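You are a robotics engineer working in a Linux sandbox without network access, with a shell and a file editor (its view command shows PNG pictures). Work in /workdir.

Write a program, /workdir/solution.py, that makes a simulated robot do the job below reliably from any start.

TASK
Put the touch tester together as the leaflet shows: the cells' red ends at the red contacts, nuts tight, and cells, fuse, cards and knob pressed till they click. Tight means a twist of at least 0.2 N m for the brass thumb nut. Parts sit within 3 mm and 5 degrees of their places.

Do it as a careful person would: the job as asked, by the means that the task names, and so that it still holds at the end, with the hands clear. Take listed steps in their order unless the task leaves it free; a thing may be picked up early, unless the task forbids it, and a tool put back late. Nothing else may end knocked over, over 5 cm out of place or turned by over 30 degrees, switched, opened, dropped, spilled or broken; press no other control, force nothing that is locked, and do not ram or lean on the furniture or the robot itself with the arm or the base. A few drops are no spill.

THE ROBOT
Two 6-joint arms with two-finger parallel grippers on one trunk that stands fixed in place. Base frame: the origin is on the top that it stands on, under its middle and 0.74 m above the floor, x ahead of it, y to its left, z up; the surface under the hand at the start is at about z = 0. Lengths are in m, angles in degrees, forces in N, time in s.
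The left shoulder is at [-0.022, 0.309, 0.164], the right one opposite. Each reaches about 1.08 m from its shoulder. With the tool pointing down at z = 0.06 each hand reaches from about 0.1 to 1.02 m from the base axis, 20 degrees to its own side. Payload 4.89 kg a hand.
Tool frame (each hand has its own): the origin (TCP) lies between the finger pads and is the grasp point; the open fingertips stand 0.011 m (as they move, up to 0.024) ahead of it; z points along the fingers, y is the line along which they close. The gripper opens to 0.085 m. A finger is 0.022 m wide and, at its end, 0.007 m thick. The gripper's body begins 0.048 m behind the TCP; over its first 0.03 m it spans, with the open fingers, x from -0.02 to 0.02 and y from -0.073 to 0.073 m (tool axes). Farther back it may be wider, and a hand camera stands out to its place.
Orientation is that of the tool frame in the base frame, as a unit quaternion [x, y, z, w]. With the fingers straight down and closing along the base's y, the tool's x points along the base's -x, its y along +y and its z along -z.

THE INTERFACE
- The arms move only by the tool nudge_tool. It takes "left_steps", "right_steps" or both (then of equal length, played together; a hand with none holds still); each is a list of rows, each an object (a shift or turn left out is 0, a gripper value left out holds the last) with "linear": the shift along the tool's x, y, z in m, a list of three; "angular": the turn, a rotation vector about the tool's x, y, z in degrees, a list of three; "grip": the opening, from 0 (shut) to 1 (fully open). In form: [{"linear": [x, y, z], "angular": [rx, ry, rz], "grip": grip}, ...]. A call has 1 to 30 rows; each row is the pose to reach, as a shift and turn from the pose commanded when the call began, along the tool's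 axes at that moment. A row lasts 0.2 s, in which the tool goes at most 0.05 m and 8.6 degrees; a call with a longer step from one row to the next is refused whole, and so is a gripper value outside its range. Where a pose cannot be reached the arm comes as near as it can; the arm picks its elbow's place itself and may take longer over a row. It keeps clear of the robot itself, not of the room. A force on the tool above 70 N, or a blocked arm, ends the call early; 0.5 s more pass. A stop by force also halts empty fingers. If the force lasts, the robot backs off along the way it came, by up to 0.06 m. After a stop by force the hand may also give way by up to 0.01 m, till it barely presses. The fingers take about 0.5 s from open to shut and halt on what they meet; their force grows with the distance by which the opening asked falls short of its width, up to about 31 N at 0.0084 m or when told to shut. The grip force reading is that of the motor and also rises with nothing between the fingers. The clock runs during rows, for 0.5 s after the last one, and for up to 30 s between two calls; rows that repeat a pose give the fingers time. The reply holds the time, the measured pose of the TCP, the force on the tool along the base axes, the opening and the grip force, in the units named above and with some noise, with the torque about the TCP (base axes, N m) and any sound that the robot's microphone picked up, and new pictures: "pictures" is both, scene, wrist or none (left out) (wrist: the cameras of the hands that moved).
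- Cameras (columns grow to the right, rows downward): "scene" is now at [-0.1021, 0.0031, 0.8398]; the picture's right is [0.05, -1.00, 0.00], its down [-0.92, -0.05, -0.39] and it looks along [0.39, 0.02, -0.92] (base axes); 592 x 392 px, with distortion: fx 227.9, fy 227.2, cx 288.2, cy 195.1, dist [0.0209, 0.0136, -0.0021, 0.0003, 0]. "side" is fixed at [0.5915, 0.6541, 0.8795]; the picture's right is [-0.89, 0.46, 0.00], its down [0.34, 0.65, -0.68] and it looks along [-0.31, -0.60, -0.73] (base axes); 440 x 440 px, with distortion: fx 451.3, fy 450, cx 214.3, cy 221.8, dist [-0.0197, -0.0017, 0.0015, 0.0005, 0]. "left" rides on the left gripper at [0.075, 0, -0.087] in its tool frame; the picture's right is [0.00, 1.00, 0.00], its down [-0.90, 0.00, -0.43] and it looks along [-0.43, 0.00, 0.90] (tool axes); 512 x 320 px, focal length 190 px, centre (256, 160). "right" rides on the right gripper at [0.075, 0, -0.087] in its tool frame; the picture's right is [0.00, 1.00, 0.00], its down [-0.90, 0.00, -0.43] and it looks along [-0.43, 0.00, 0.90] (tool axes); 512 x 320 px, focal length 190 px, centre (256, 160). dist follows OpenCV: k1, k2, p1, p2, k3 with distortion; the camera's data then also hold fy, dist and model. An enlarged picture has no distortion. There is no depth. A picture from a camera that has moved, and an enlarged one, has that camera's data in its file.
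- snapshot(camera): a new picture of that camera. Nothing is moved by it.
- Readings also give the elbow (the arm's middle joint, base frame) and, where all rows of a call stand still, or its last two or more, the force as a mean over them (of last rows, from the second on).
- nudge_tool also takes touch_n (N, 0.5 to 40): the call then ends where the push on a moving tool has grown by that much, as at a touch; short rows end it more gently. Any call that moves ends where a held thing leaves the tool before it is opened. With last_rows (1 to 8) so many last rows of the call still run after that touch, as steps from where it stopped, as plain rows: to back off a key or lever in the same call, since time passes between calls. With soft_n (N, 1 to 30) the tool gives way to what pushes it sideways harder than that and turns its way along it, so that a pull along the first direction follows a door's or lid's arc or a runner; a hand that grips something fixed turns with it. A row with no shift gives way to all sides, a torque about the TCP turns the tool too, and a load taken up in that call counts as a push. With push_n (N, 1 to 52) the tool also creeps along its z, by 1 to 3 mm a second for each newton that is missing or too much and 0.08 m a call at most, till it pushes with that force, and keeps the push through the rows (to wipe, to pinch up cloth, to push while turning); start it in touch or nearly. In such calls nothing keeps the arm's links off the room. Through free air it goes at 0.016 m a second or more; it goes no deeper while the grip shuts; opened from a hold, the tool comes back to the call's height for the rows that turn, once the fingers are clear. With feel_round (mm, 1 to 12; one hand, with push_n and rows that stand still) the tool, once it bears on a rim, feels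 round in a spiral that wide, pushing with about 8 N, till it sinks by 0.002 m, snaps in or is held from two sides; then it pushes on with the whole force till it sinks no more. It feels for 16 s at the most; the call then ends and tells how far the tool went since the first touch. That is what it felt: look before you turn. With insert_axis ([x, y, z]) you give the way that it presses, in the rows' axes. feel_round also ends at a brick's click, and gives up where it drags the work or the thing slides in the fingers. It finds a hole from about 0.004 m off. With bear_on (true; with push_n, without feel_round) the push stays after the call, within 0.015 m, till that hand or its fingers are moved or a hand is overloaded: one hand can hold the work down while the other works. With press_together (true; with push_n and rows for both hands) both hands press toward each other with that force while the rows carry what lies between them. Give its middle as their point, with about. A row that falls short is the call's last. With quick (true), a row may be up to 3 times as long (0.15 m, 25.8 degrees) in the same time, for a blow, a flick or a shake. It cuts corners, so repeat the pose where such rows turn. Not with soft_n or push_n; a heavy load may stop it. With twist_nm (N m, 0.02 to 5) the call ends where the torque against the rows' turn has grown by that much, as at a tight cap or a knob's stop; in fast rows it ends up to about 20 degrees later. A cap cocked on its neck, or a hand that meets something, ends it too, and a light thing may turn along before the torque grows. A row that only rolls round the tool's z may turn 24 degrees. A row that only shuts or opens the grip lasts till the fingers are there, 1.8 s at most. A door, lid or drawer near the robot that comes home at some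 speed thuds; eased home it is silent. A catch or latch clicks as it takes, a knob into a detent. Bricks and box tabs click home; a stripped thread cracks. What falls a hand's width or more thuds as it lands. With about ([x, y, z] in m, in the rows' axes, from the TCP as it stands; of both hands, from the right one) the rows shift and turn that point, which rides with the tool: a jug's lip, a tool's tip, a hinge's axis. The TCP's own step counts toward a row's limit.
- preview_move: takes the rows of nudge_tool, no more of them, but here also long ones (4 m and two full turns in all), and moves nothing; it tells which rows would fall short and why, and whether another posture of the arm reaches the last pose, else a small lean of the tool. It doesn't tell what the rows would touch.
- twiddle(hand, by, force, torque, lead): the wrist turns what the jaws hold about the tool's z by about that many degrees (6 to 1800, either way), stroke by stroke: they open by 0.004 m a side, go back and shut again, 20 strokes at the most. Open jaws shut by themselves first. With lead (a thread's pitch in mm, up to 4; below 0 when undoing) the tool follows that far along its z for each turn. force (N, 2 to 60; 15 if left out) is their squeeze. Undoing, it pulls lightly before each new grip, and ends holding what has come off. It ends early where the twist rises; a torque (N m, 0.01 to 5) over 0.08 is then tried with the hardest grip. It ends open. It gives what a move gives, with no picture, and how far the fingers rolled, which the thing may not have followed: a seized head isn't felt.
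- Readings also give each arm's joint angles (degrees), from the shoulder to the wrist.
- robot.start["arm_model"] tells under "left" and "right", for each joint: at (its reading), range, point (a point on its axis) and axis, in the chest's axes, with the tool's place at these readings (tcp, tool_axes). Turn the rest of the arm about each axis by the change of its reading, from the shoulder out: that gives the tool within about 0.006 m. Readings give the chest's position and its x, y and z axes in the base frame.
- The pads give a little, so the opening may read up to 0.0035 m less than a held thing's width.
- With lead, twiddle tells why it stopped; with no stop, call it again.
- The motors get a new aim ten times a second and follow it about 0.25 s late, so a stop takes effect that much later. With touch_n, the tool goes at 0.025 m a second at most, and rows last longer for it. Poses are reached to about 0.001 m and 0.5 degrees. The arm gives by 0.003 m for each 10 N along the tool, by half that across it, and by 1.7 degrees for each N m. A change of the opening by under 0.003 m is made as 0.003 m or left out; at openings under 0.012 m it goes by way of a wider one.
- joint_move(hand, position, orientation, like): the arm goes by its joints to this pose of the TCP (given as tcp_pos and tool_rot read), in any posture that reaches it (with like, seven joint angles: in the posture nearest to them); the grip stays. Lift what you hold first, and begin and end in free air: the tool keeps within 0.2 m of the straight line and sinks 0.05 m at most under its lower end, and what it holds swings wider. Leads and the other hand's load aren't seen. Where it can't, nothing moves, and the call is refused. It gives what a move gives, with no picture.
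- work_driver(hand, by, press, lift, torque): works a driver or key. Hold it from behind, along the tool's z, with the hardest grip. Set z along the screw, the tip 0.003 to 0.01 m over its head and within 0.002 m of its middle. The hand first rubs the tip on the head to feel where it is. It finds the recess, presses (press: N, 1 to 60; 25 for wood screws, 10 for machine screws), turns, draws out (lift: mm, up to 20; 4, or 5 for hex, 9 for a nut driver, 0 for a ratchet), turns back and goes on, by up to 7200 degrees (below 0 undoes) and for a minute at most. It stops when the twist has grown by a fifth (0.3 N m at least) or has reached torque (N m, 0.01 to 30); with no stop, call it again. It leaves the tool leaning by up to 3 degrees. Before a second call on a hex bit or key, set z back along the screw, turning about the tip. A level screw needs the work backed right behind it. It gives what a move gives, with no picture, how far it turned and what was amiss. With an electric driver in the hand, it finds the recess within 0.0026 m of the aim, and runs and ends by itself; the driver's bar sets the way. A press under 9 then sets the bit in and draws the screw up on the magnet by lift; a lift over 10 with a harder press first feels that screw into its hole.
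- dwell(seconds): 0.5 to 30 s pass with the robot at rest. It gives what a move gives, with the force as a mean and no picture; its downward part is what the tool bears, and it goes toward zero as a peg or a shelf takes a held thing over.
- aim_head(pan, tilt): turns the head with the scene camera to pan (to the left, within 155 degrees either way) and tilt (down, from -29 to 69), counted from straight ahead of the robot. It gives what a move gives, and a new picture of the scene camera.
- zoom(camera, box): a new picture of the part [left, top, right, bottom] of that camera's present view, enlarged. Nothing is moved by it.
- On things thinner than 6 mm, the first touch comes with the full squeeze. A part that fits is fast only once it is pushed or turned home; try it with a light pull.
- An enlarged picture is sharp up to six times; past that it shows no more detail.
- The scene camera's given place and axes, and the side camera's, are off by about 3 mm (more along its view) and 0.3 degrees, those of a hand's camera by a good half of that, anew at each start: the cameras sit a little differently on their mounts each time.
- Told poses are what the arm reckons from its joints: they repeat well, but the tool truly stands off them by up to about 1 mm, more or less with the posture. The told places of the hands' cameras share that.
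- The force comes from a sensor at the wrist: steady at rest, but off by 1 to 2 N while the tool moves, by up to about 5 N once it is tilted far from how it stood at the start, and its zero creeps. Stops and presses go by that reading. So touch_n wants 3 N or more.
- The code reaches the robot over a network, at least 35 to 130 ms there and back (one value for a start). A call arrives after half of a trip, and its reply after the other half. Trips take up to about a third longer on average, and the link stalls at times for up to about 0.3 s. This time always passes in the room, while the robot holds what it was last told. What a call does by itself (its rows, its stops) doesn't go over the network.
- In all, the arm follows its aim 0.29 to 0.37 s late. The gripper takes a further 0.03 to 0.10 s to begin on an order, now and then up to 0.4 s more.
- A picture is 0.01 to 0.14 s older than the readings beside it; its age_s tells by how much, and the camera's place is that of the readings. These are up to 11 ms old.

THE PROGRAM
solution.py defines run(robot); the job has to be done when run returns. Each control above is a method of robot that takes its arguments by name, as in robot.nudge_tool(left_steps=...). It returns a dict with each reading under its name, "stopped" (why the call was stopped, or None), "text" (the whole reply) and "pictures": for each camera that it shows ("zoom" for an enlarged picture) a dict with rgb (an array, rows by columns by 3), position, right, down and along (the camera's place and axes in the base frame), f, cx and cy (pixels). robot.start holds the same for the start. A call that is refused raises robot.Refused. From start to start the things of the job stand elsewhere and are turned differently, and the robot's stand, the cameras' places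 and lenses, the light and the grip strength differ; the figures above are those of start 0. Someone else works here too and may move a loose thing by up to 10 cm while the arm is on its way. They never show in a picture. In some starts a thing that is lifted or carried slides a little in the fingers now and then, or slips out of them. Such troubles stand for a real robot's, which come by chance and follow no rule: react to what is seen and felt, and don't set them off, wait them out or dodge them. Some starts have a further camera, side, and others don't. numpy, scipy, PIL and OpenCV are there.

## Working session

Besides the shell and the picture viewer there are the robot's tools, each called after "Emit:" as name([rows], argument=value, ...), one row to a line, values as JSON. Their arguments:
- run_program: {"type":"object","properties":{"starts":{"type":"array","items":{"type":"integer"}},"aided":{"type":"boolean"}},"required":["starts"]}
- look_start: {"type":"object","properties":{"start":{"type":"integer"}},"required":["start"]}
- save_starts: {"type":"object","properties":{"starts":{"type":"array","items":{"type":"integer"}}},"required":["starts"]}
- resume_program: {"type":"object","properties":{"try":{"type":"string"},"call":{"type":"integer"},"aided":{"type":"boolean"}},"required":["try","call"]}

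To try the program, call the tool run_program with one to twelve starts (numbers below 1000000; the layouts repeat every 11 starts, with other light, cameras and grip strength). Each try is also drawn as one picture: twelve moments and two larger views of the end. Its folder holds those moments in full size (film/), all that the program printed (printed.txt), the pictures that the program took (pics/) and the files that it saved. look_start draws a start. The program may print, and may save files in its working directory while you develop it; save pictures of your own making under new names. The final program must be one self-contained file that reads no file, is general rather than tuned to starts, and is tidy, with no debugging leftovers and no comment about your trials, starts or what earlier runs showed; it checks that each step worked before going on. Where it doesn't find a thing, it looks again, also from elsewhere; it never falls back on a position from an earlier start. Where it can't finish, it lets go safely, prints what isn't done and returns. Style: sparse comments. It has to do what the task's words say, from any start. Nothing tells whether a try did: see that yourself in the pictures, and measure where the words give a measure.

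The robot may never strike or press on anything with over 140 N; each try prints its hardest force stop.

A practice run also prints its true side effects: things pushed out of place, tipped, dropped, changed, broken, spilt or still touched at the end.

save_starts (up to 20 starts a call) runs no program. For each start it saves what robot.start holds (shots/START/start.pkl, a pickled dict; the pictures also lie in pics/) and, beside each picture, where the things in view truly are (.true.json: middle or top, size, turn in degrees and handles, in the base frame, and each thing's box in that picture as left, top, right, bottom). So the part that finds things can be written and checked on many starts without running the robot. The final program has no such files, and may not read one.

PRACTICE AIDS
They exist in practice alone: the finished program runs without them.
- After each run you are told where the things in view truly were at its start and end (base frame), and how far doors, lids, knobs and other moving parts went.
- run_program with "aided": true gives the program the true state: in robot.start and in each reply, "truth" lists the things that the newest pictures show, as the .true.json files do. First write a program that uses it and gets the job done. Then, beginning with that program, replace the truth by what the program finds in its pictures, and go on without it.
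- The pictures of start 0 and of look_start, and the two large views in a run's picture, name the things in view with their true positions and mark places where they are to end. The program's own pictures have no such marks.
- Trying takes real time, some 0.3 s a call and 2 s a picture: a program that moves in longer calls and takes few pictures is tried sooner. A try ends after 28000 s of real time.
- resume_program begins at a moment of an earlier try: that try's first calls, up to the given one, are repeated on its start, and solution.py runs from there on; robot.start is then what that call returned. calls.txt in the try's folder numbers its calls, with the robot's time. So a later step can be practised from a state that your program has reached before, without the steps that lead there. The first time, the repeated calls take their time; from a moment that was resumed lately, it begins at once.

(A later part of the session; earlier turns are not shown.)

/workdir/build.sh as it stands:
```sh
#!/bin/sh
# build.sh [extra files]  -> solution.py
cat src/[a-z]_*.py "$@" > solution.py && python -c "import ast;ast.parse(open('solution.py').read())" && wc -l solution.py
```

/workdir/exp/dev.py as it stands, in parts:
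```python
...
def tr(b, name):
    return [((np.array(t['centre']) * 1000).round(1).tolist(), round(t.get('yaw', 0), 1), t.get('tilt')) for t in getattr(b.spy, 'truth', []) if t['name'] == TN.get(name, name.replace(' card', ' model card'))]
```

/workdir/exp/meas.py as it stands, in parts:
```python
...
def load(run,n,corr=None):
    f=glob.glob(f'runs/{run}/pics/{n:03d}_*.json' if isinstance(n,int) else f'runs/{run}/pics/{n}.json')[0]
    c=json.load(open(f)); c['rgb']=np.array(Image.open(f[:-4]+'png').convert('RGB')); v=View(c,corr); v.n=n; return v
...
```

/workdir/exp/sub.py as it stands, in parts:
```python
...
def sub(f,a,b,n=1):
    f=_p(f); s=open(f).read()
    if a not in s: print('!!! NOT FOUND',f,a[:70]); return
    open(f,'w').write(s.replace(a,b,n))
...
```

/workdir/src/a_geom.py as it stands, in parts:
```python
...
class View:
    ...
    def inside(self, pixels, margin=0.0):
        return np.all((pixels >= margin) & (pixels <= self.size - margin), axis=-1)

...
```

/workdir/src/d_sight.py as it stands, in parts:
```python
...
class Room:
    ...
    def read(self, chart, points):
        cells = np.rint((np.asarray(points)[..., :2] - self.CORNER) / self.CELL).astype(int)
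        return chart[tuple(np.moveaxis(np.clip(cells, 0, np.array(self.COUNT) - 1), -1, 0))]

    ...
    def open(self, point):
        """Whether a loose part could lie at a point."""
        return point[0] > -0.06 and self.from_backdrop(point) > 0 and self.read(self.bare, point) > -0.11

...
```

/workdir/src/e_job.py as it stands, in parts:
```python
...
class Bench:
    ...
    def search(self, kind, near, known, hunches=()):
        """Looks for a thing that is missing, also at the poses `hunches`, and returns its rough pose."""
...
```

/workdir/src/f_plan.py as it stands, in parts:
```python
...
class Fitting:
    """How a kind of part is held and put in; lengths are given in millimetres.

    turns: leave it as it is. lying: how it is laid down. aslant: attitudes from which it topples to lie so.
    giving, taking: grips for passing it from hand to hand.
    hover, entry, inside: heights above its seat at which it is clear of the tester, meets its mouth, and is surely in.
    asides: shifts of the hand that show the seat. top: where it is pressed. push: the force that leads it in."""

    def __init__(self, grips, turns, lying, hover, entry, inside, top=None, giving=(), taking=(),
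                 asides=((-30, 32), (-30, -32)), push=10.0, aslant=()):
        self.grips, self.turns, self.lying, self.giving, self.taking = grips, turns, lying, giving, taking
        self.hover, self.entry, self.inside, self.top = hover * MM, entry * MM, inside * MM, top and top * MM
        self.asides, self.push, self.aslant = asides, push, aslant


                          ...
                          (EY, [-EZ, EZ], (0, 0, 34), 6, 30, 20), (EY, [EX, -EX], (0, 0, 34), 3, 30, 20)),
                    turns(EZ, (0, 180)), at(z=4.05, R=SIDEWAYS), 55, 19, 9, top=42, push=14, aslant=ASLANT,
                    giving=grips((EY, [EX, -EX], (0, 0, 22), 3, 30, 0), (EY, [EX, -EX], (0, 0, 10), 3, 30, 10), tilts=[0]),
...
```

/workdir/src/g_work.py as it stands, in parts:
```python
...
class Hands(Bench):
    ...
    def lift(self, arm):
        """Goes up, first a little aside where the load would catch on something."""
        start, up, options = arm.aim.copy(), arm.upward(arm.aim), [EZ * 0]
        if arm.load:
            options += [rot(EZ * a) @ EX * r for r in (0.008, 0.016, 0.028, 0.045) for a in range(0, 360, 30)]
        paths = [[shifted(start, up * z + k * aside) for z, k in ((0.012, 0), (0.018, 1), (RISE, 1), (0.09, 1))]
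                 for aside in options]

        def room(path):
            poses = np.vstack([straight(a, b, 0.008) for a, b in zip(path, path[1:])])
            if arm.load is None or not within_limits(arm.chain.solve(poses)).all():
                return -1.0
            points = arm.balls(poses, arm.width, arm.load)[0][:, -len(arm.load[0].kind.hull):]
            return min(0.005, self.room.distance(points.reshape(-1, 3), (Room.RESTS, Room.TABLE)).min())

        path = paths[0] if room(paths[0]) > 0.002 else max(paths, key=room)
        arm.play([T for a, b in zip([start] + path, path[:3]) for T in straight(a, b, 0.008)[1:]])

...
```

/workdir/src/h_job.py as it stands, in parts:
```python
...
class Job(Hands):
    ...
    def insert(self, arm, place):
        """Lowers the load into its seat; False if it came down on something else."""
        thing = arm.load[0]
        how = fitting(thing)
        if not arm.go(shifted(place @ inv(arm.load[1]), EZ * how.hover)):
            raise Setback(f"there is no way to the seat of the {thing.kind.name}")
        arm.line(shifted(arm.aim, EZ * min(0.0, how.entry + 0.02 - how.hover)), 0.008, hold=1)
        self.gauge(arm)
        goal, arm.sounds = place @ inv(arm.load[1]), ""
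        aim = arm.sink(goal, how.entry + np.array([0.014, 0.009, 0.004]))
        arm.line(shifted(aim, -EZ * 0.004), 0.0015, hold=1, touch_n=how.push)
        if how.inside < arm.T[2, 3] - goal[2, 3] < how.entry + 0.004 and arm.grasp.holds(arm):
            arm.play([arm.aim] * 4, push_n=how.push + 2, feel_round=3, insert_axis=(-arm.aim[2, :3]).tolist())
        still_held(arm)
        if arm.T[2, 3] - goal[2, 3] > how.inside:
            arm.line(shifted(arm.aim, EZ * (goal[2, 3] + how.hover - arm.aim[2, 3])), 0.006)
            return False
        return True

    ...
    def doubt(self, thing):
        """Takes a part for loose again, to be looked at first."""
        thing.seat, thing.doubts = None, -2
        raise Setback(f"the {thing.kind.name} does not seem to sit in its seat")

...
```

Emit:
resume_program(try="046_start109", call=593, aided=true)

```text
start 109: the program ran to its end; ended at 1115 s after 2 calls; force stops 0; side effects: touch card blue is still touched; picture: runs/051_start109/film.png
truly, at the start (base frame, m): touch tester chassis middle [0.295, -0.161, 0.026], turned -94.0 degrees; main board middle [0.069, -0.584, 0.02], turned 84.0 degrees; tester cover middle [0.224, 0.131, 0.014], turned -110.0 degrees; cell middle [0.301, -0.588, 0.009], turned -41.0 degrees; cell middle [0.471, -0.497, 0.009], turned 83.0 degrees; fuse middle [0.386, -0.306, 0.003], turned -26.0 degrees; brass thumb nut middle [0.209, 0.341, 0.007], turned -160.0 degrees; brass thumb nut middle [0.46, 0.211, 0.007], turned -62.0 degrees; round knob middle [0.168, 0.292, 0.008], turned 54.0 degrees; red model card middle [0.304, -0.35, 0.026], turned -91.0 degrees; blue model card middle [0.303, -0.446, 0.026], turned -91.0 degrees; yellow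 model card middle [0.304, -0.414, 0.026], turned -91.0 degrees; white model card middle [0.304, -0.319, 0.026], turned -91.0 degrees; tester leaflet middle [0.553, -0.156, 0.133], turned -79.0 degrees; sealed cragfil carton middle [0.621, -0.455, 0.052], turned -89.0 degrees; slotted card holder middle [0.304, -0.382, 0.009], turned -91.0 degrees
truly, at the end (base frame, m): touch tester chassis middle [0.289, -0.162, 0.026], turned -94.0 degrees; main board middle [0.32, -0.164, 0.034], turned -94.0 degrees; tester cover middle [0.29, -0.162, 0.05], turned -94.0 degrees; brass thumb nut middle [0.263, -0.249, 0.046], turned -97.0 degrees; brass thumb nut middle [0.275, -0.073, 0.046], turned -112.0 degrees; round knob middle [0.168, 0.292, 0.008], turned 54.0 degrees; red model card middle [0.323, -0.114, 0.041], turned -94.0 degrees; blue model card middle [0.321, -0.143, 0.048], turned -94.0 degrees; yellow model card middle [0.304, -0.413, 0.026], turned -90.0 degrees; white model card middle [0.304, -0.317, 0.026], turned -90.0 degrees; tester leaflet middle [0.56, -0.155, 0.133], turned -80.0 degrees; slotted card holder middle [0.304, -0.382, 0.009], turned -90.0 degrees; ribbed board rest middle [0.213, -0.375, 0.007], turned -90.0 degrees; sealed ampelvo carton middle [0.615, 0.415, 0.051], turned -90.0 degrees; cell rest middle [0.158, -0.515, 0.007], turned -79.0 degrees; sealed ampelvo carton middle [0.611, 0.16, 0.051], turned -92.0 degrees
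["stopped in row 16 (right hand): the force on the tool changed by as much as was asked; the commanded pose now lies on the row's line, as far along as the tool got"] [ 325.3 -142.7   80.9] [0.2, -0.4, 0.6] 0.008
     touch tester chassis [ 289. -162.   26.] -94.0 0
     main board [ 319. -164.   34.] -94.0 0
     red model card [ 322. -114.   41.] -94.0 0
     blue model card [ 322. -143.   48.] -94.0 1
     ribbed board rest [ 213. -375.    7.] -90.0 0
[] [ 325.1 -142.7   80.8] [-0.17, -0.33, 0.48] 0.008
     touch tester chassis [ 289. -162.   26.] -94.0 0
     main board [ 320. -164.   34.] -94.0 1
     red model card [ 323. -114.   41.] -94.0 1
     blue model card [ 321. -143.   48.] -94.0 0
     ribbed board rest [ 213. -375.    7.] -90.0 0
```

```bash
cd /workdir && python - <<'E'
import glob,re,collections,numpy as np
S=collections.defaultdict(list)
for f in sorted(glob.glob('runs/0[34][0-9]_*/log.txt')):
    if int(f[5:8])<36: continue
    name=None; L=open(f).read().split('\n')
    for i,l in enumerate(L):
        m=re.match(r'## \d+ (.*)',l)
        if m: name=m[1].split()[-1]
        m=re.search(r'insert (\w+) touch \[(.*?)\] F \[(.*?)\] end \[(.*?)\]',l)
        if m:
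            nxt=next((x for x in L[i+1:] if 'pressed' in x or 'Trying' in x or x.startswith('==')),'')
            S[name].append((float(m[2].split()[2]),float(m[4].split()[2]),m[1],'snap' in l,'Trying' in nxt,f[5:18]))
for k,v in S.items():
    z=np.array([x[0] for x in v]); print(k,len(v)); h=collections.Counter(np.floor(z).astype(int).tolist())
    print('   ',sorted(h.items()))
    for x in v:
        if x[4] or x[2]=='False' or (k in('card','fuse') and x[0]>4.5): print('      ',x)
E
sed -n 1,60p src/b_parts.py
```

```text
board 45
    [(-1, 3), (0, 28), (1, 4), (3, 1), (4, 2), (5, 7)]
       (4.1, 51.9, 'False', False, False, '045_start98/l')
cell 83
    [(-1, 25), (0, 11), (1, 3), (2, 7), (3, 13), (4, 17), (5, 7)]
cover 43
    [(-2, 1), (-1, 7), (0, 27), (1, 2), (14, 3), (15, 3)]
nut 83
    [(5, 27), (6, 41), (7, 3), (11, 6), (12, 5), (13, 1)]
       (6.0, 6.0, 'True', False, True, '037_start73/l')
card 146
    [(-1, 40), (0, 80), (1, 9), (2, 5), (3, 6), (6, 1), (7, 4), (18, 1)]
       (18.5, -0.5, 'True', True, False, '037_start69/l')
       (7.4, 7.4, 'True', False, False, '038_start81/l')
       (7.0, 7.0, 'True', False, False, '045_start97/l')
       (7.3, 7.3, 'True', False, False, '045_start97/l')
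       (7.7, 7.7, 'True', False, False, '045_start97/l')
       (6.4, 6.4, 'True', False, False, '045_start97/l')
fuse 39
    [(0, 2), (1, 2), (2, 5), (3, 4), (4, 7), (5, 7), (6, 7), (7, 4), (8, 1)]
       (4.6, 4.6, 'True', False, False, '037_start67/l')
       (5.5, 5.5, 'True', False, False, '037_start68/l')
       (5.1, 5.1, 'True', False, False, '037_start72/l')
       (7.1, 5.7, 'True', False, False, '038_start75/l')
       (5.5, 5.5, 'True', False, False, '038_start76/l')
       (5.4, 5.4, 'True', False, False, '038_start78/l')
       (6.0, 6.0, 'True', False, False, '038_start80/l')
       (5.0, 5.0, 'True', False, False, '038_start81/l')
       (4.7, 4.7, 'True', False, False, '038_start84/l')
       (5.8, 5.8, 'True', False, False, '042_start86/l')
       (6.5, 6.5, 'True', False, False, '042_start88/l')
       (6.8, 6.8, 'True', False, False, '042_start90/l')
       (6.0, 6.0, 'True', False, False, '042_start92/l')
       (6.5, 6.5, 'True', False, False, '042_start93/l')
       (7.4, 5.9, 'True', False, False, '042_start94/l')
       (4.7, 4.7, 'True', False, False, '042_start95/l')
       (8.2, 4.9, 'True', False, False, '045_start100/')
       (6.6, 6.6, 'True', False, False, '045_start102/')
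       (6.1, 6.1, 'True', False, False, '045_start104/')
       (4.8, 4.8, 'True', False, False, '045_start106/')
       (7.6, 5.2, 'True', False, False, '045_start96/l')
       (4.9, 4.9, 'True', False, False, '045_start97/l')
       (5.9, 5.9, 'True', False, False, '045_start98/l')
       (7.3, 5.7, 'True', False, False, '045_start99/l')
knob 37
    [(0, 12), (1, 8), (3, 1), (9, 7), (10, 7), (11, 2)]
       (11.3, 31.1, 'False', False, True, '042_start95/l')
       (10.7, 31.5, 'False', False, True, '042_start95/l')
       (10.5, 31.4, 'False', False, True, '042_start95/l')


# ---------------------------------------------------------------- the parts (millimetres)

STUDS = ((-88, -20), (88, -20))
SLOTS = (-50, -22, 6, 34)
SHAFT = (60, 30)
CELL_BAYS = ((-52, -52), (52, -52))
BOARD_SEAT = at(0, 30, 16)
COVER_SEAT = at(0, 0, 36)
DECK = 39.0


def wedge(profile, span):
    """A prism along y from an outline in x and z."""
    return np.array([(x, y, z) for x, z in profile for y in span], float)


def funnel(x, y, half, slot, mouth, z0, z1, z2):
    """A socket: four walls round a slot with a chamfered mouth."""
    walls = []
    for k in (-1, 1):
        for axis in (0, 1):
            outline = [(slot[axis], z0), (half[axis], z0), (half[axis], z2), (mouth[axis], z2), (slot[axis], z1)]
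            span = mouth[1] if axis == 0 else half[0]
            wall = wedge(outline, (-span, span)) * (k, 1, 1)
            walls.append(wall[:, [axis, 1 - axis, 2]] + (x, y, 0))
    return walls


def chassis_walls():
    return [box(-105, 105, -90, -87, 0, 36), box(-105, 105, 87, 90, 0, 36),
            box(-105, -102, -90, 90, 0, 36), box(102, 105, -90, 90, 0, 36)]


def studs():
    return [lathe(x, y, [(3.05, 36.3), (3.05, 49.3), (1.85, 51.3)], 16) for x, y in STUDS]


def chassis_shape():
    solids = chassis_walls() + funnel(0, -52, (5, 12), (1.1, 8), (2.25, 9.15), 8, 16.5, 17.9)
    smooth = studs()
    for k in (-1, 1):
        solids.append(lathe(88 * k, -20, [(4.85, 8), (4.85, 36.3)], 6))
        solids += [lathe(68 * k, y, [(3.95, 8), (3.95, 16)], 6) for y in (12, 48)]
        smooth.append(lathe(68 * k, 48, [(1.2, 16), (1.2, 21), (0.7, 23)], 8))
    for x, y in CELL_BAYS:
        solids.append(box(x - 32.8, x + 32.8, y - 6.8, y + 6.8, 8, 12))
        contact = wedge([(32.8, 8), (36.2, 8), (36.2, 27), (34.5, 27), (32.8, 24)], (-8, 8))
        clip = wedge([(9.5, 8), (12.55, 8), (12.55, 23.75), (10.65, 23.75), (9.5, 22.5)], (20, 30))[:, [1, 0, 2]]
        solids += [contact * (k, 1, 1) + (x, y, 0) for k in (-1, 1)]
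        solids += [clip * (k, j, 1) + (x, y, 0) for k in (-1, 1) for j in (-1, 1)]
    return Shape(solids, smooth=smooth, hiding=[box(-105, 105, -90, 90, 0, 8)])


def board_shape():
    solids = [box(-75, 75, -25, 25, 0, 1.7)]
    marks = [ring(68 * k, 18, 2.27, 1.7) for k in (-1, 1)]
    marks += [rect(-58, 50, y - 0.4, y + 0.4, 1.7) for y in (-22.27, -20.54, 20.54, 22.27)]
    for x in SLOTS:
```

```bash
cd /workdir && cat > solution.py <<'E'
import numpy as np
from scipy.spatial.transform import Rotation as R
def show(r):
    print([l[:150] for l in r['text'].split('\n') if l.startswith(('heard','stopped','the right'))], np.round(np.array(r['right_tcp_pos'])*1000,1), r.get('right_mean force', r['right_ft_force']), r['right_gripper_width'])
    for t in r.get('truth',[]):
        if any(k in t['name'] for k in ('chassis','main board','blue','red ')): print('    ',t['name'],np.round(np.array(t['centre'])*1000,1),t.get('yaw'),t.get('tilt'))
def run(robot):
    r=robot.start
    dn=-R.from_quat(r['right_tool_rot']).as_matrix()[2]
    show(robot.nudge_tool(right_steps=[dict(linear=[0,0,0])]*4,push_n=16,feel_round=3,insert_axis=dn.tolist(),pictures='wrist'))
E
```

```text
(no output)
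```

Emit:
resume_program(try="046_start109", call=593, aided=true)

```text
start 109: the program ran to its end; ended at 1117 s after 1 calls; force stops 0; side effects: touch card blue is still touched; picture: runs/052_start109/film.png
truly, at the start (base frame, m): touch tester chassis middle [0.295, -0.161, 0.026], turned -94.0 degrees; main board middle [0.069, -0.584, 0.02], turned 84.0 degrees; tester cover middle [0.224, 0.131, 0.014], turned -110.0 degrees; cell middle [0.301, -0.588, 0.009], turned -41.0 degrees; cell middle [0.471, -0.497, 0.009], turned 83.0 degrees; fuse middle [0.386, -0.306, 0.003], turned -26.0 degrees; brass thumb nut middle [0.209, 0.341, 0.007], turned -160.0 degrees; brass thumb nut middle [0.46, 0.211, 0.007], turned -62.0 degrees; round knob middle [0.168, 0.292, 0.008], turned 54.0 degrees; red model card middle [0.304, -0.35, 0.026], turned -91.0 degrees; blue model card middle [0.303, -0.446, 0.026], turned -91.0 degrees; yellow model card middle [0.304, -0.414, 0.026], turned -91.0 degrees; white model card middle [0.304, -0.319, 0.026], turned -91.0 degrees; tester leaflet middle [0.553, -0.156, 0.133], turned -79.0 degrees; sealed cragfil carton middle [0.621, -0.455, 0.052], turned -89.0 degrees; slotted card holder middle [0.304, -0.382, 0.009], turned -91.0 degrees
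truly, at the end (base frame, m): touch tester chassis middle [0.289, -0.162, 0.026], turned -94.0 degrees; main board middle [0.32, -0.164, 0.034], turned -94.0 degrees; tester cover middle [0.29, -0.162, 0.05], turned -94.0 degrees; brass thumb nut middle [0.263, -0.249, 0.046], turned -97.0 degrees; brass thumb nut middle [0.275, -0.073, 0.046], turned -112.0 degrees; round knob middle [0.168, 0.292, 0.008], turned 54.0 degrees; red model card middle [0.323, -0.114, 0.041], turned -94.0 degrees; blue model card middle [0.321, -0.142, 0.041], turned -94.0 degrees; yellow model card middle [0.304, -0.413, 0.026], turned -90.0 degrees; white model card middle [0.304, -0.317, 0.026], turned -90.0 degrees; tester leaflet middle [0.56, -0.155, 0.133], turned -80.0 degrees; slotted card holder middle [0.304, -0.382, 0.009], turned -90.0 degrees; ribbed board rest middle [0.213, -0.375, 0.007], turned -90.0 degrees; sealed ampelvo carton middle [0.615, 0.415, 0.051], turned -90.0 degrees; cell rest middle [0.158, -0.515, 0.007], turned -79.0 degrees; sealed ampelvo carton middle [0.611, 0.16, 0.051], turned -92.0 degrees
['the right tool went since the first touch: [-0.0002, 0.0003, -0.0073]', 'heard: snap', 'stopped in row 4 (right hand): it sank and bears again, or is held from two sides; the commanded pose is now the measured one'] [ 325.4 -142.5   73.6] [-0.38, -0.74, 8.28] 0.008
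     touch tester chassis [ 289. -162.   26.] -94.0 0
     main board [ 320. -164.   34.] -94.0 0
     red model card [ 323. -114.   41.] -94.0 1
     blue model card [ 321. -142.   41.] -94.0 1
```

```bash
cd /workdir && cat exp/sub.py && python - <<'E'
exec(open('exp/sub.py').read())
sub(G,'''        path = paths[0] if room(paths[0]) > 0.002 else max(paths, key=room)
''','''        path = paths[0] if room(paths[0]) > 0.002 else max(paths, key=lambda p: max(0.0, room(p)))
''')
sub(G,'''"""Goes up, first a little aside where the load would catch on something."""''','''"""Goes up, first a little aside if the load would catch on something and is free to move so."""''')
sub(F,'''    asides: shifts of the hand that show the seat.''','''    snug: height above which it may still stand on a rim inside.
    asides: shifts of the hand that show the seat.''')
sub(F,'''push=10.0, aslant=()):''','''push=10.0, aslant=(), snug=None):''')
sub(F,'''self.asides, self.push, self.aslant = asides, push, aslant''','''self.asides, self.push, self.aslant, self.snug = asides, push, aslant, (snug or inside) * MM''')
sub(F,'''55, 19, 9, top=42, push=14, aslant=ASLANT,''','''55, 19, 9, top=42, push=14, aslant=ASLANT, snug=5.5,''')
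sub(H,'''if how.inside < arm.T[2, 3] - goal[2, 3] < how.entry + 0.004''','''if how.snug < arm.T[2, 3] - goal[2, 3] < how.entry + 0.004''')
E
cat exp/chance.py exp/rain.py; cat exp/rec.py | head -30; ./build.sh exp/dev.py exp/trace.py exp/rec.py exp/full.py
```

```text
import glob as _g
def _p(f): return _g.glob('/workdir/src/'+f.replace('src/','')+'*')[0]
def sub(f,a,b,n=1):
    f=_p(f); s=open(f).read()
    if a not in s: print('!!! NOT FOUND',f,a[:70]); return
    open(f,'w').write(s.replace(a,b,n))
def between(f,a,b,new):
    f=_p(f); s=open(f).read()
    if a not in s or (b and b not in s[s.index(a):]): print('!!! NOT FOUND',f,a[:70]); return
    i=s.index(a); j=s.index(b,i) if b else len(s); open(f,'w').write(s[:i]+new+s[j:])
A,P,K,C,D,E_,F,G,H='a_','b_parts.py','b_partskinds','c_','d_','e_','f_','g_','h_'
SALT=2; BUDGET=4200; RAIN={1:1,2:2,3:3,5:1,6:1,7:1,9:1,10:1,11:1}

# drops parts over the tester instead of delivering them
RAINED = collections.Counter(); RNG = []
_deliver = Job.deliver
def deliver(self, arm, seat):
    thing = arm.load[0]; name = thing.kind.name; step = len(STEPS) - len(self.pending)
    if not RNG: RNG.append(np.random.default_rng(int(np.asarray(self.spy.start['pictures']['scene']['rgb']).sum()) + SALT))
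    if RAINED[step] >= RAIN.get(step, 0): return _deliver(self, arm, seat)
    way = self.planner(thing, seat).put(arm, arm.grasp); r = RNG[0]; self.use(arm)
    for _ in range(20):
        off = np.clip(r.normal(0, 28, 2), -60, 60) * MM
        if way and arm.go(shifted(way.T, np.array([*off, fitting(thing).hover]))): break
    else: return _deliver(self, arm, seat)
    RAINED[step] += 1; w = arm.width; arm.fingers(w + 9); arm.fingers(0)
    print('FORCED DROP', name, (apply(inv(self.chassis.T), arm.T[:3, 3]) * 1000).round(), 't', round(time.time() - self.t0))
    raise Setback('forced')
Job.deliver = deliver
ROUNDS = 30
_install0 = Job.install
def install(self, name, seat):
    try: _install0(self, name, seat)
    except Impasse as x:
        print('Stopped SKIP', name, x, tr(self, name)); save_state(self, 'f%d' % len(self.pending))
        self.last_seen.pop(name, None)
        for t in self.room.things:
            if t.kind.name == name and t.seat is None: t.doubts += 5 * (t.doubts != 0)
        if name in ('board', 'cover'): raise
Job.install = install

import sys
EVENTS = []; DEPTH = [0]
def tagged(f, name):
    def g(w):
        s = f(w); s.tag = (name, w); return s
    return g
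gripper_shape, finger_shape = tagged(gripper_shape, 'gripper_shape'), tagged(finger_shape, 'finger_shape')
for _k, _v in list(globals().items()):
    if isinstance(_v, Shape): _v.tag = _k
for _k, _v in KINDS.items():
    if _v.standing and not hasattr(_v.standing, 'tag'): _v.standing.tag = 'KINDS["%s"].standing' % _k
for _k, _v in PIN_ENDS.items(): _v.tag = 'PIN_ENDS["%s"]' % _k
_picture = Arm.picture
def picture(self, *boxes):
    v = _picture(self, *boxes); n = self.robot.n
    v.calls, v.arm, v.width = list(range(n - len(boxes) + 1, n + 1)), self, self.width; return v
Arm.picture = picture
def pack(x):
    if isinstance(x, View): return dict(view=x.calls, T=x.T, tool=x.tool, bars=x.bars, mat=x.arm.mat, arm=x.arm.name, width=x.width, screens=pack(x.screens))
    if isinstance(x, Shape): return dict(shape=getattr(x, 'tag', None))
    if isinstance(x, Kind): return dict(kind=x.name)
    if isinstance(x, Thing): return dict(thing=x.kind.name, T=x.T.copy(), seat=x.seat)
    if isinstance(x, (list, tuple)): return [pack(y) for y in x]
    if isinstance(x, dict): return {k: pack(y) for k, y in x.items()}
    return None if callable(x) else x
def recorded(f):
    def g(*a, **k):
        DEPTH[0] += 1
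        try: r = f(*a, **k)
2687 solution.py
```

```bash
cd /workdir && cat > exp/balk.py <<'E'

BALKED = set(); _finish = Job.finish
def finish(self, thing):
    step = len(STEPS) - len(self.pending)
    if step not in BALKED and step in (0, 1, 3, 4, 5, 7, 8, 9, 10, 11) and not thing.caught:
        BALKED.add(step); thing.balky = True; print('FORCED BALK', thing.kind.name, tr(self, 'chassis')); self.doubt(thing)
    return _finish(self, thing)
Job.finish = finish
_lift = Job.lift
def lift(self, arm):
    a = arm.T.copy(); _lift(self, arm); d = (arm.T - a)[:2, 3] * 1000
    if np.linalg.norm(d) > 4: print('  lift aside', d.round(), arm.load and arm.load[0].kind.name)
Job.lift = lift
E
./build.sh exp/dev.py exp/trace.py exp/rec.py exp/balk.py exp/full.py
```

```text
2700 solution.py
```

Emit:
run_program(starts=[119,120,121,122,123,124], aided=true)

```text
start 119: the program ran to its end; ended at 1629 s after 930 calls; force stops 0; side effects: none; picture: runs/053_start119/film.png
truly, at the start (base frame, m): touch tester chassis middle [0.257, 0.155, 0.026], turned 81.0 degrees; main board middle [0.142, -0.101, 0.026], turned -10.0 degrees; tester cover middle [0.247, 0.406, 0.014], turned -96.0 degrees; cell middle [0.126, -0.243, 0.013], turned -18.0 degrees; cell middle [0.47, -0.149, 0.009], turned 165.0 degrees; fuse middle [0.378, -0.039, 0.003], turned 79.0 degrees; brass thumb nut middle [0.217, 0.6, 0.007], turned -49.0 degrees; brass thumb nut middle [0.465, 0.462, 0.007], turned -16.0 degrees; round knob middle [0.323, 0.587, 0.008], turned -56.0 degrees; red model card middle [0.308, -0.038, 0.026], turned -84.0 degrees; blue model card middle [0.318, -0.134, 0.026], turned -84.0 degrees; yellow model card middle [0.315, -0.102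, 0.026], turned -84.0 degrees; white model card middle [0.305, -0.007, 0.026], turned -84.0 degrees; sealed ampelvo carton middle [0.619, 0.59, 0.051], turned -88.0 degrees; sealed ampelvo carton middle [0.615, 0.715, 0.051], turned -90.0 degrees; sealed ampelvo carton middle [0.611, 0.46, 0.051], turned -92.0 degrees
truly, at the end (base frame, m): touch tester chassis middle [0.256, 0.155, 0.026], turned 81.0 degrees; main board middle [0.226, 0.16, 0.034], turned 81.0 degrees; tester cover middle [0.256, 0.155, 0.05], turned 81.0 degrees; cell middle [0.299, 0.095, 0.021], turned 81.0 degrees; cell middle [0.315, 0.198, 0.021], turned 81.0 degrees; fuse middle [0.307, 0.147, 0.021], turned -99.0 degrees; brass thumb nut middle [0.289, 0.239, 0.046], turned -135.0 degrees; brass thumb nut middle [0.261, 0.065, 0.046], turned -86.0 degrees; round knob middle [0.235, 0.219, 0.049], turned -174.0 degrees; red model card middle [0.218, 0.11, 0.041], turned -99.0 degrees; blue model card middle [0.222, 0.138, 0.041], turned -99.0 degrees; yellow model card middle [0.227, 0.165, 0.041], turned -99.0 degrees; white model card middle [0.231, 0.193, 0.041], turned -99.0 degrees; sealed ampelvo carton middle [0.611, 0.46, 0.051], turned -92.0 degrees; sealed ampelvo carton middle [0.619, 0.59, 0.051], turned -88.0 degrees; sealed cragfil carton middle [0.623, -0.41, 0.052], turned -88.0 degrees
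left 0 setbacks 4 real 1780 []

start 120: the program ran to its end; ended at 1595 s after 946 calls; force stops 0; side effects: none; picture: runs/053_start120/film.png
truly, at the start (base frame, m): touch tester chassis middle [0.295, -0.161, 0.026], turned -94.0 degrees; main board middle [0.069, -0.584, 0.02], turned 84.0 degrees; tester cover middle [0.224, 0.131, 0.014], turned -110.0 degrees; cell middle [0.301, -0.588, 0.009], turned -41.0 degrees; cell middle [0.471, -0.497, 0.009], turned 83.0 degrees; fuse middle [0.386, -0.306, 0.003], turned -26.0 degrees; brass thumb nut middle [0.209, 0.341, 0.007], turned -160.0 degrees; brass thumb nut middle [0.46, 0.211, 0.007], turned -62.0 degrees; round knob middle [0.168, 0.292, 0.008], turned 54.0 degrees; red model card middle [0.304, -0.35, 0.026], turned -91.0 degrees; blue model card middle [0.303, -0.446, 0.026], turned -91.0 degrees; yellow model card middle [0.304, -0.414, 0.026], turned -91.0 degrees; white model card middle [0.304, -0.319, 0.026], turned -91.0 degrees; tester leaflet middle [0.553, -0.156, 0.133], turned -79.0 degrees; sealed cragfil carton middle [0.621, -0.455, 0.052], turned -89.0 degrees; sealed ampelvo carton middle [0.611, 0.16, 0.051], turned -92.0 degrees
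truly, at the end (base frame, m): touch tester chassis middle [0.292, -0.162, 0.026], turned -94.0 degrees; main board middle [0.322, -0.164, 0.034], turned -94.0 degrees; tester cover middle [0.291, -0.162, 0.05], turned -94.0 degrees; cell middle [0.237, -0.21, 0.021], turned -93.0 degrees; fuse middle [0.24, -0.159, 0.021], turned -94.0 degrees; brass thumb nut middle [0.266, -0.248, 0.046], turned -95.0 degrees; brass thumb nut middle [0.277, -0.073, 0.046], turned -110.0 degrees; round knob middle [0.318, -0.223, 0.049], turned 167.0 degrees; red model card middle [0.325, -0.113, 0.041], turned -94.0 degrees; blue model card middle [0.323, -0.141, 0.041], turned -94.0 degrees; yellow model card middle [0.321, -0.169, 0.041], turned -94.0 degrees; white model card middle [0.32, -0.197, 0.041], turned -94.0 degrees; sealed cragfil carton middle [0.617, -0.585, 0.052], turned -93.0 degrees; sealed cragfil carton middle [0.621, -0.455, 0.052], turned -89.0 degrees; slotted card holder middle [0.304, -0.381, 0.009], turned -90.0 degrees; sealed ampelvo carton middle [0.615, 0.415, 0.051], turned -90.0 degrees
left 0 setbacks 5 real 1738 []

start 121: the program ran to its end; ended at 1566 s after 923 calls; force stops 0; side effects: none; picture: runs/053_start121/film.png
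truly, at the start (base frame, m): touch tester chassis middle [0.29, -0.072, 0.026], turned 2.0 degrees; main board middle [0.388, -0.285, 0.018], turned 83.0 degrees; tester cover middle [0.19, 0.16, 0.014], turned -80.0 degrees; cell middle [0.349, -0.478, 0.009], turned 29.0 degrees; cell middle [0.434, -0.414, 0.009], turned 166.0 degrees; brass thumb nut middle [0.171, 0.34, 0.007], turned 112.0 degrees; brass thumb nut middle [0.262, 0.338, 0.007], turned 140.0 degrees; round knob middle [0.218, 0.45, 0.008], turned -176.0 degrees; red model card middle [0.308, -0.242, 0.026], turned -90.0 degrees; blue model card middle [0.308, -0.338, 0.026], turned -90.0 degrees; yellow model card middle [0.308, -0.306, 0.026], turned -90.0 degrees; white model card middle [0.308, -0.211, 0.026], turned -90.0 degrees; tester leaflet middle [0.583, -0.031, 0.133], turned -81.0 degrees; sealed cragfil carton middle [0.617, -0.485, 0.052], turned -92.0 degrees; sealed cragfil carton middle [0.621, -0.355, 0.052], turned -89.0 degrees; cell rest middle [0.253, -0.425, 0.007], turned -90.0 degrees
truly, at the end (base frame, m): touch tester chassis middle [0.289, -0.07, 0.026], turned 2.0 degrees; main board middle [0.288, -0.041, 0.034], turned 2.0 degrees; tester cover middle [0.29, -0.071, 0.05], turned 2.0 degrees; cell middle [0.343, -0.121, 0.021], turned 2.0 degrees; cell middle [0.239, -0.124, 0.021], turned 2.0 degrees; brass thumb nut middle [0.202, -0.094, 0.046], turned 92.0 degrees; brass thumb nut middle [0.378, -0.087, 0.046], turned 89.0 degrees; round knob middle [0.348, -0.038, 0.049], turned 136.0 degrees; red model card middle [0.238, -0.043, 0.041], turned 2.0 degrees; blue model card middle [0.267, -0.042, 0.041], turned 2.0 degrees; yellow model card middle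 [0.294, -0.04, 0.041], turned 2.0 degrees; white model card middle [0.322, -0.039, 0.041], turned 2.0 degrees; sealed ampelvo carton middle [0.615, 0.515, 0.051], turned -90.0 degrees; sealed cragfil carton middle [0.617, -0.485, 0.052], turned -92.0 degrees; sealed cragfil carton middle [0.623, -0.61, 0.052], turned -88.0 degrees; cell rest middle [0.253, -0.425, 0.007], turned -90.0 degrees
left 0 setbacks 5 real 1756 []

start 122: the program ran to its end; ended at 1818 s after 1030 calls; force stops 0; side effects: none; picture: runs/053_start122/film.png
truly, at the start (base frame, m): touch tester chassis middle [0.218, 0.006, 0.026], turned -18.0 degrees; main board middle [0.04, -0.215, 0.028], turned -3.0 degrees; tester cover middle [0.218, 0.249, 0.014], turned -88.0 degrees; cell middle [0.288, -0.458, 0.009], turned -126.0 degrees; cell middle [0.345, -0.406, 0.009], turned 40.0 degrees; fuse middle [0.362, -0.248, 0.003], turned 127.0 degrees; brass thumb nut middle [0.288, 0.418, 0.007], turned -91.0 degrees; brass thumb nut middle [0.24, 0.515, 0.007], turned -4.0 degrees; round knob middle [0.349, 0.426, 0.008], turned -157.0 degrees; red model card middle [0.247, -0.183, 0.026], turned -87.0 degrees; blue model card middle [0.252, -0.278, 0.026], turned -87.0 degrees; yellow model card middle [0.25, -0.246, 0.026], turned -87.0 degrees; white model card middle [0.246, -0.151, 0.026], turned -87.0 degrees; sealed cragfil carton middle [0.567, -0.435, 0.052], turned -92.0 degrees; sealed cragfil carton middle [0.571, -0.305, 0.052], turned -89.0 degrees; tester leaflet middle [0.514, 0.012, 0.133], turned -104.0 degrees
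truly, at the end (base frame, m): touch tester chassis middle [0.217, 0.005, 0.026], turned -16.0 degrees; main board middle [0.226, 0.033, 0.034], turned -16.0 degrees; tester cover middle [0.217, 0.005, 0.05], turned -17.0 degrees; cell middle [0.253, -0.06, 0.021], turned -17.0 degrees; brass thumb nut middle [0.296, -0.039, 0.046], turned 129.0 degrees; brass thumb nut middle [0.127, 0.01, 0.046], turned -120.0 degrees; round knob middle [0.283, 0.017, 0.049], turned 129.0 degrees; red model card middle [0.178, 0.047, 0.041], turned -16.0 degrees; blue model card middle [0.205, 0.039, 0.041], turned -16.0 degrees; yellow model card middle [0.232, 0.032, 0.041], turned -17.0 degrees; white model card middle [0.258, 0.024, 0.041], turned -17.0 degrees; sealed ampelvo carton middle [0.565, 0.565, 0.051], turned -90.0 degrees; sealed cragfil carton middle [0.573, -0.56, 0.052], turned -88.0 degrees; sealed ampelvo carton middle [0.569, 0.44, 0.051], turned -88.0 degrees; sealed cragfil carton middle [0.567, -0.435, 0.052], turned -92.0 degrees; sealed ampelvo carton middle [0.561, 0.31, 0.051], turned -91.0 degrees
left 0 setbacks 8 real 2029 []

start 123: the program ran to its end; ended at 1642 s after 1022 calls; force stops 0; side effects: none; picture: runs/053_start123/film.png
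truly, at the start (base frame, m): touch tester chassis middle [0.308, 0.058, 0.026], turned -82.0 degrees; main board middle [0.083, -0.174, 0.026], turned -84.0 degrees; tester cover middle [0.309, 0.31, 0.014], turned -7.0 degrees; cell middle [0.16, -0.343, 0.009], turned 65.0 degrees; cell middle [0.254, -0.208, 0.009], turned 116.0 degrees; fuse middle [0.293, -0.132, 0.003], turned -85.0 degrees; brass thumb nut middle [0.355, 0.555, 0.007], turned 74.0 degrees; brass thumb nut middle [0.376, 0.473, 0.007], turned 126.0 degrees; round knob middle [0.199, 0.441, 0.008], turned -107.0 degrees; red model card middle [0.387, -0.147, 0.026], turned -82.0 degrees; blue model card middle [0.401, -0.242, 0.026], turned -82.0 degrees; yellow model card middle [0.396, -0.21, 0.026], turned -82.0 degrees; white model card middle [0.382, -0.116, 0.026], turned -82.0 degrees; sealed cragfil carton middle [0.621, -0.255, 0.052], turned -89.0 degrees; sealed ampelvo carton middle [0.611, 0.36, 0.051], turned -92.0 degrees; tester leaflet middle [0.559, 0.029, 0.133], turned -94.0 degrees
truly, at the end (base frame, m): touch tester chassis middle [0.306, 0.06, 0.026], turned -81.0 degrees; main board middle [0.336, 0.065, 0.034], turned -81.0 degrees; tester cover middle [0.306, 0.06, 0.05], turned -81.0 degrees; cell middle [0.247, 0.103, 0.021], turned -81.0 degrees; cell middle [0.263, 0.0, 0.021], turned -81.0 degrees; fuse middle [0.255, 0.052, 0.021], turned -81.0 degrees; brass thumb nut middle [0.3, -0.03, 0.046], turned -22.0 degrees; brass thumb nut middle [0.273, 0.143, 0.046], turned 53.0 degrees; round knob middle [0.345, 0.005, 0.049], turned -166.0 degrees; red model card middle [0.329, 0.114, 0.041], turned -82.0 degrees; blue model card middle [0.333, 0.086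, 0.041], turned -82.0 degrees; yellow model card middle [0.337, 0.059, 0.041], turned -82.0 degrees; white model card middle [0.341, 0.031, 0.041], turned -82.0 degrees; sealed ampelvo carton middle [0.619, 0.49, 0.051], turned -88.0 degrees; sealed cragfil carton middle [0.623, -0.51, 0.052], turned -88.0 degrees; sealed ampelvo carton middle [0.615, 0.615, 0.051], turned -90.0 degrees
left 0 setbacks 8 real 1827 []

start 124: the program ran to its end; ended at 1606 s after 972 calls; force stops 0; side effects: none; picture: runs/053_start124/film.png
truly, at the start (base frame, m): touch tester chassis middle [0.3, 0.01, 0.026], turned -91.0 degrees; main board middle [0.111, -0.165, 0.018], turned -88.0 degrees; tester cover middle [0.329, 0.267, 0.014], turned -13.0 degrees; cell middle [0.189, -0.377, 0.009], turned 67.0 degrees; cell middle [0.323, -0.445, 0.011], turned -66.0 degrees; fuse middle [0.434, -0.132, 0.003], turned 59.0 degrees; brass thumb nut middle [0.062, 0.19, 0.007], turned 105.0 degrees; brass thumb nut middle [0.22, 0.449, 0.007], turned 23.0 degrees; round knob middle [0.116, 0.317, 0.008], turned 15.0 degrees; red model card middle [0.322, -0.204, 0.026], turned -88.0 degrees; blue model card middle [0.326, -0.3, 0.026], turned -88.0 degrees; yellow model card middle [0.324, -0.268, 0.026], turned -88.0 degrees; white model card middle [0.32, -0.173, 0.026], turned -88.0 degrees; tester leaflet middle [0.574, -0.006, 0.133], turned -89.0 degrees; sealed cragfil carton middle [0.623, -0.56, 0.052], turned -88.0 degrees; sealed cragfil carton middle [0.617, -0.435, 0.052], turned -92.0 degrees
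truly, at the end (base frame, m): touch tester chassis middle [0.298, 0.011, 0.026], turned -91.0 degrees; main board middle [0.328, 0.01, 0.034], turned -91.0 degrees; tester cover middle [0.298, 0.011, 0.05], turned -91.0 degrees; cell middle [0.245, -0.04, 0.021], turned -92.0 degrees; fuse middle [0.246, 0.012, 0.021], turned 89.0 degrees; brass thumb nut middle [0.28, 0.099, 0.046], turned 130.0 degrees; brass thumb nut middle [0.277, -0.077, 0.046], turned -66.0 degrees; round knob middle [0.327, -0.05, 0.049], turned -10.0 degrees; red model card middle [0.329, 0.06, 0.041], turned -91.0 degrees; blue model card middle [0.329, 0.033, 0.041], turned -91.0 degrees; yellow model card middle [0.328, 0.005, 0.041], turned -91.0 degrees; white model card middle [0.328, -0.024, 0.041], turned -91.0 degrees; sealed ampelvo carton middle [0.615, 0.565, 0.051], turned -90.0 degrees; cell rest middle [0.362, -0.388, 0.007], turned -81.0 degrees; sealed cragfil carton middle [0.623, -0.56, 0.052], turned -88.0 degrees; sealed ampelvo carton middle [0.619, 0.44, 0.051], turned -88.0 degrees
left 0 setbacks 5 real 1799 []
```

```bash
cd /workdir; for s in 119 120 121 122 123 124; do echo "-- $s"; grep -h "FORCED\|lift aside\|Trying\|insert False" runs/053_start$s/log.txt | grep -v "does not seem" | cut -c1-110; grep -c "clicked True" runs/053_start$s/log.txt;  grep -c "clicked False" runs/053_start$s/log.txt; done
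```

```text
-- 119
FORCED BALK board [([257.0, 155.0, 26.0], 81.0, 0)]
  lift aside [ 8. -1.] cover
FORCED BALK cover [([257.0, 155.0, 26.0], 81.0, 0)]
FORCED BALK nut [([257.0, 155.0, 26.0], 81.0, 0)]
Trying again: the knob did not come between the pads.
9
0
-- 120
  lift aside [-24. -13.] board
FORCED BALK board [([295.0, -161.0, 26.0], -94.0, 0)]
FORCED BALK cell [([295.0, -161.0, 26.0], -94.0, 0)]
FORCED BALK cover [([294.0, -161.0, 26.0], -94.0, 0)]
FORCED BALK nut [([294.0, -161.0, 26.0], -93.0, 0)]
FORCED BALK knob [([292.0, -162.0, 26.0], -94.0, 0)]
9
0
-- 121
Trying again: the right arm was stopped on its way: stopped in row 5 (right hand): the held thing left the too
Trying again: the right arm was stopped on its way: stopped in row 5 (right hand): the held thing left the too
FORCED BALK board [([290.0, -72.0, 26.0], 2.0, 0)]
FORCED BALK cover [([290.0, -72.0, 26.0], 2.0, 0)]
FORCED BALK nut [([290.0, -72.0, 26.0], 2.0, 0)]
9
0
-- 122
Trying again: there is no way to the board.
Trying again: there is no way to the board.
FORCED BALK board [([218.0, 6.0, 26.0], -18.0, 0)]
FORCED BALK cell [([218.0, 6.0, 26.0], -18.0, 0)]
FORCED BALK fuse [([218.0, 6.0, 26.0], -18.0, 0)]
Trying again: the fuse is no longer where it was.
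  lift aside [16.  0.] cover
FORCED BALK cover [([218.0, 6.0, 26.0], -18.0, 0)]
FORCED BALK nut [([218.0, 7.0, 26.0], -18.0, 0)]
9
0
-- 123
Trying again: the right arm was stopped on its way: stopped in row 8 (right hand): the held thing left the too
FORCED BALK board [([308.0, 58.0, 26.0], -82.0, 0)]
  lift aside [38.  9.] cell
FORCED BALK cell [([309.0, 58.0, 26.0], -82.0, 0)]
FORCED BALK fuse [([308.0, 58.0, 26.0], -82.0, 0)]
FORCED BALK cover [([308.0, 58.0, 26.0], -82.0, 0)]
FORCED BALK nut [([308.0, 58.0, 26.0], -82.0, 0)]
Trying again: the left arm was stopped on its way: stopped in row 10 (left hand): the held thing left the tool
FORCED BALK knob [([306.0, 60.0, 26.0], -81.0, 0)]
9
0
-- 124
FORCED BALK board [([300.0, 10.0, 26.0], -91.0, 0)]
FORCED BALK fuse [([300.0, 10.0, 26.0], -91.0, 0)]
 [410] insert False touch [ 0.5  0.3 14.1] F [ 1.5  1.5 -1.8] end [-0.1  2.3 33.8] F [ 0.3  1.  -3.2] 
FORCED BALK cover [([300.0, 10.0, 26.0], -91.0, 0)]
FORCED BALK nut [([300.0, 10.0, 26.0], -91.0, 0)]
  lift aside [  6. -17.] knob
FORCED BALK knob [([298.0, 11.0, 26.0], -91.0, 0)]
9
0
```

```bash
cd /workdir && grep -B8 -A6 "lift aside" runs/053_start123/log.txt | cut -c1-200; grep -B5 -A2 "lift aside" runs/053_start124/log.txt runs/053_start122/log.txt runs/053_start119/log.txt -h | cut -c1-200; grep -n "class Thing" -A28 src/*.py | cut -d- -f3- | head -50; grep -n "^LEAFLET" -A2 src/*.py
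```

```text
 [180] took left w38.1/38.0 lean 1 c2
 [199] gauge 0.68 slide [-0.5 -0.1 -0.4] [ 0.4  0.2 -0. ] err [0.6 0.2 1.4]
 [203] insert True touch [ 0.5 -0.5  0.8] F [-1.2 -0.4  0.8] end [ 0.5 -0.5  0.8] F [-1.2 -0.4  0.8] 
 [209] observe [-0.2  0.4  0.6] [ 0.2 -0.1 -0. ]
== s1 209
## 1 cell
 [219] inspect cell right True [ 160.1 -343.3    9. ] [-0.   0.  64.7] err [-0.1 -0.6  0. ]
  plan ('direct', 'right', 'w18.0', 'g13 t39') 5s at [ 377.  -204.8    8.3] [ 1.000e-01 -1.000e-01  1.465e+02]
  lift aside [38.  9.] cell
 [228] took right w18/18.0 lean 33 c39
 [239] gauge 0.82 slide [-1.1 -0.2  0.2] [-0.2 -0.5  0.3] err [-0.3  0.3  0.2]
 [243] insert True touch [-0.6 -0.3  3.9] F [-1.3 -1.1 -3.8] end [-0.6 -0.3  3.9] F [-1.3 -1.1 -3.8] 
FORCED BALK cell [([309.0, 58.0, 26.0], -82.0, 0)]
Trying again: the cell does not seem to sit in its seat.
   (touch ['[ 0.5 -0.5  0.8] F [-1.2 -0.4  0.8]', '[-0.6 -0.3  3.9] F [-1.3 -1.1 -3.8]'] w [51.9, 31.6] )
 [847] pressed right [ 0.7 -0.1 -0.7] F [-0.9 -0.3  1.2] clicked True
== s11 847
## 11 knob
 [856] inspect knob left True [116.1 317.1   0. ] [ 0.   0.  10.4] err [0.1 0.1 0. ]
  plan ('stage', 'left', 'w21.7', 'g4 t24') 3s at [-304.5 -186.3   -0. ] [ 2.000e-01 -1.000e-01  1.015e+02]
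  lift aside [  6. -17.] knob
 [865] took left w21.7/21.6 lean 45 c24
 [868] gauge 0.77 slide [ 0.3 -0.1  0.6] [ 0.   1.4 -0. ] err [-0.6  0.4 -0.3]
--
 [503] pressed left [-1.2 -0.8  0.5] F [-0.3 -0.5  0.7] clicked True
== s4 503
## 4 cover
 [509] inspect cover left True [218.6 250.5   0. ] [  0.   -0.  -88.3] err [0.6 1.5 0. ]
  plan ('direct', 'left', 'w11.6', 'g2 t16') 0s at [-74.4 230.9  -0.9] [ -0.3  -0.1 -70.4]
  lift aside [16.  0.] cover
 [521] took left w11.6/12.2 lean 20 c16
 [533] unit moved [-0.3 -1.4 -0.1] [0.  0.1 0.1]
--
 [325] pressed left [1.  0.9 0.9] F [ 0.4 -0.2  0.4] clicked True
== s4 325
## 4 cover
 [332] inspect cover left True [245.3 405.5   0. ] [  0.   -0.  -96.1] err [-1.7 -0.5  0. ]
  plan ('stage', 'left', 'w64.0', 'g43 t19') 1s at [2.457e+02 5.260e+01 1.000e-01] [   0.    -0.2 -176.8]
  lift aside [ 8. -1.] cover
 [341] took left w64/63.9 lean 30 c19
 [349] gauge 0.70 slide [0.2 0.1 0.2] [ 0.  -0.1  0.4] err [0.  0.2 0.4]
src/d_sight.py:326:class Thing:
    """A part at a pose. `doubts` counts the vain tries to grip it, and is below zero if it has gone astray.
    `misses` counts those that met nothing; `bumps` are the fingers' ends where they met something beside it.
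    It is `caught` once it has clicked or taken its thread, and `balky` if it has to come out of its seat again."""

    def __init__(self, kind, T):
        self.kind, self.T = kind, T
        self.seat, self.caught, self.balky = None, False, False
        self.doubts, self.misses, self.bumps = 0, 0, []

    def bounds(self, spare):
        return self.middle + np.vstack([np.eye(3), -np.eye(3)]) * (0.75 * self.kind.reach + spare)

    @property
    def middle(self):
        return apply(self.T, self.kind.shape.middle)

    def distance(self, points):
        gaps = np.linalg.norm(points - self.middle, axis=1) - self.kind.reach
        near = gaps < 0.08
        if near.any():
            gaps[near] = np.maximum(gaps[near], self.kind.shape.distance(apply(inv(self.T), points[near])))
        return gaps


class Room:
    """The bench as far as it is known: walls, cartons, leaflet, parts, and the low rests that are not mat."""
    CELL, CORNER, COUNT = 0.003, np.array([-0.15, -0.9]), (300, 600)
    RESTS, TABLE = "rests", "table"
src/b_parts.py:113:LEAFLET = Shape(hiding=[wedge([(-96.5, 0), (96.5, 0), (0, 265)], (-210, 210))[:, [1, 0, 2]]])
src/b_parts.py:114:LEAFLET_SCREEN = Shape(hiding=[wedge([(-101, 0), (101, 0), (-10, 275), (10, 275)], (-218, 218))[:, [1, 0, 2]]])
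src/b_parts.py-115-CARTONS = Shape(hiding=[box(-6, 400, -1000, 1000, 0, 110)])
src/b_parts.py-116-
```

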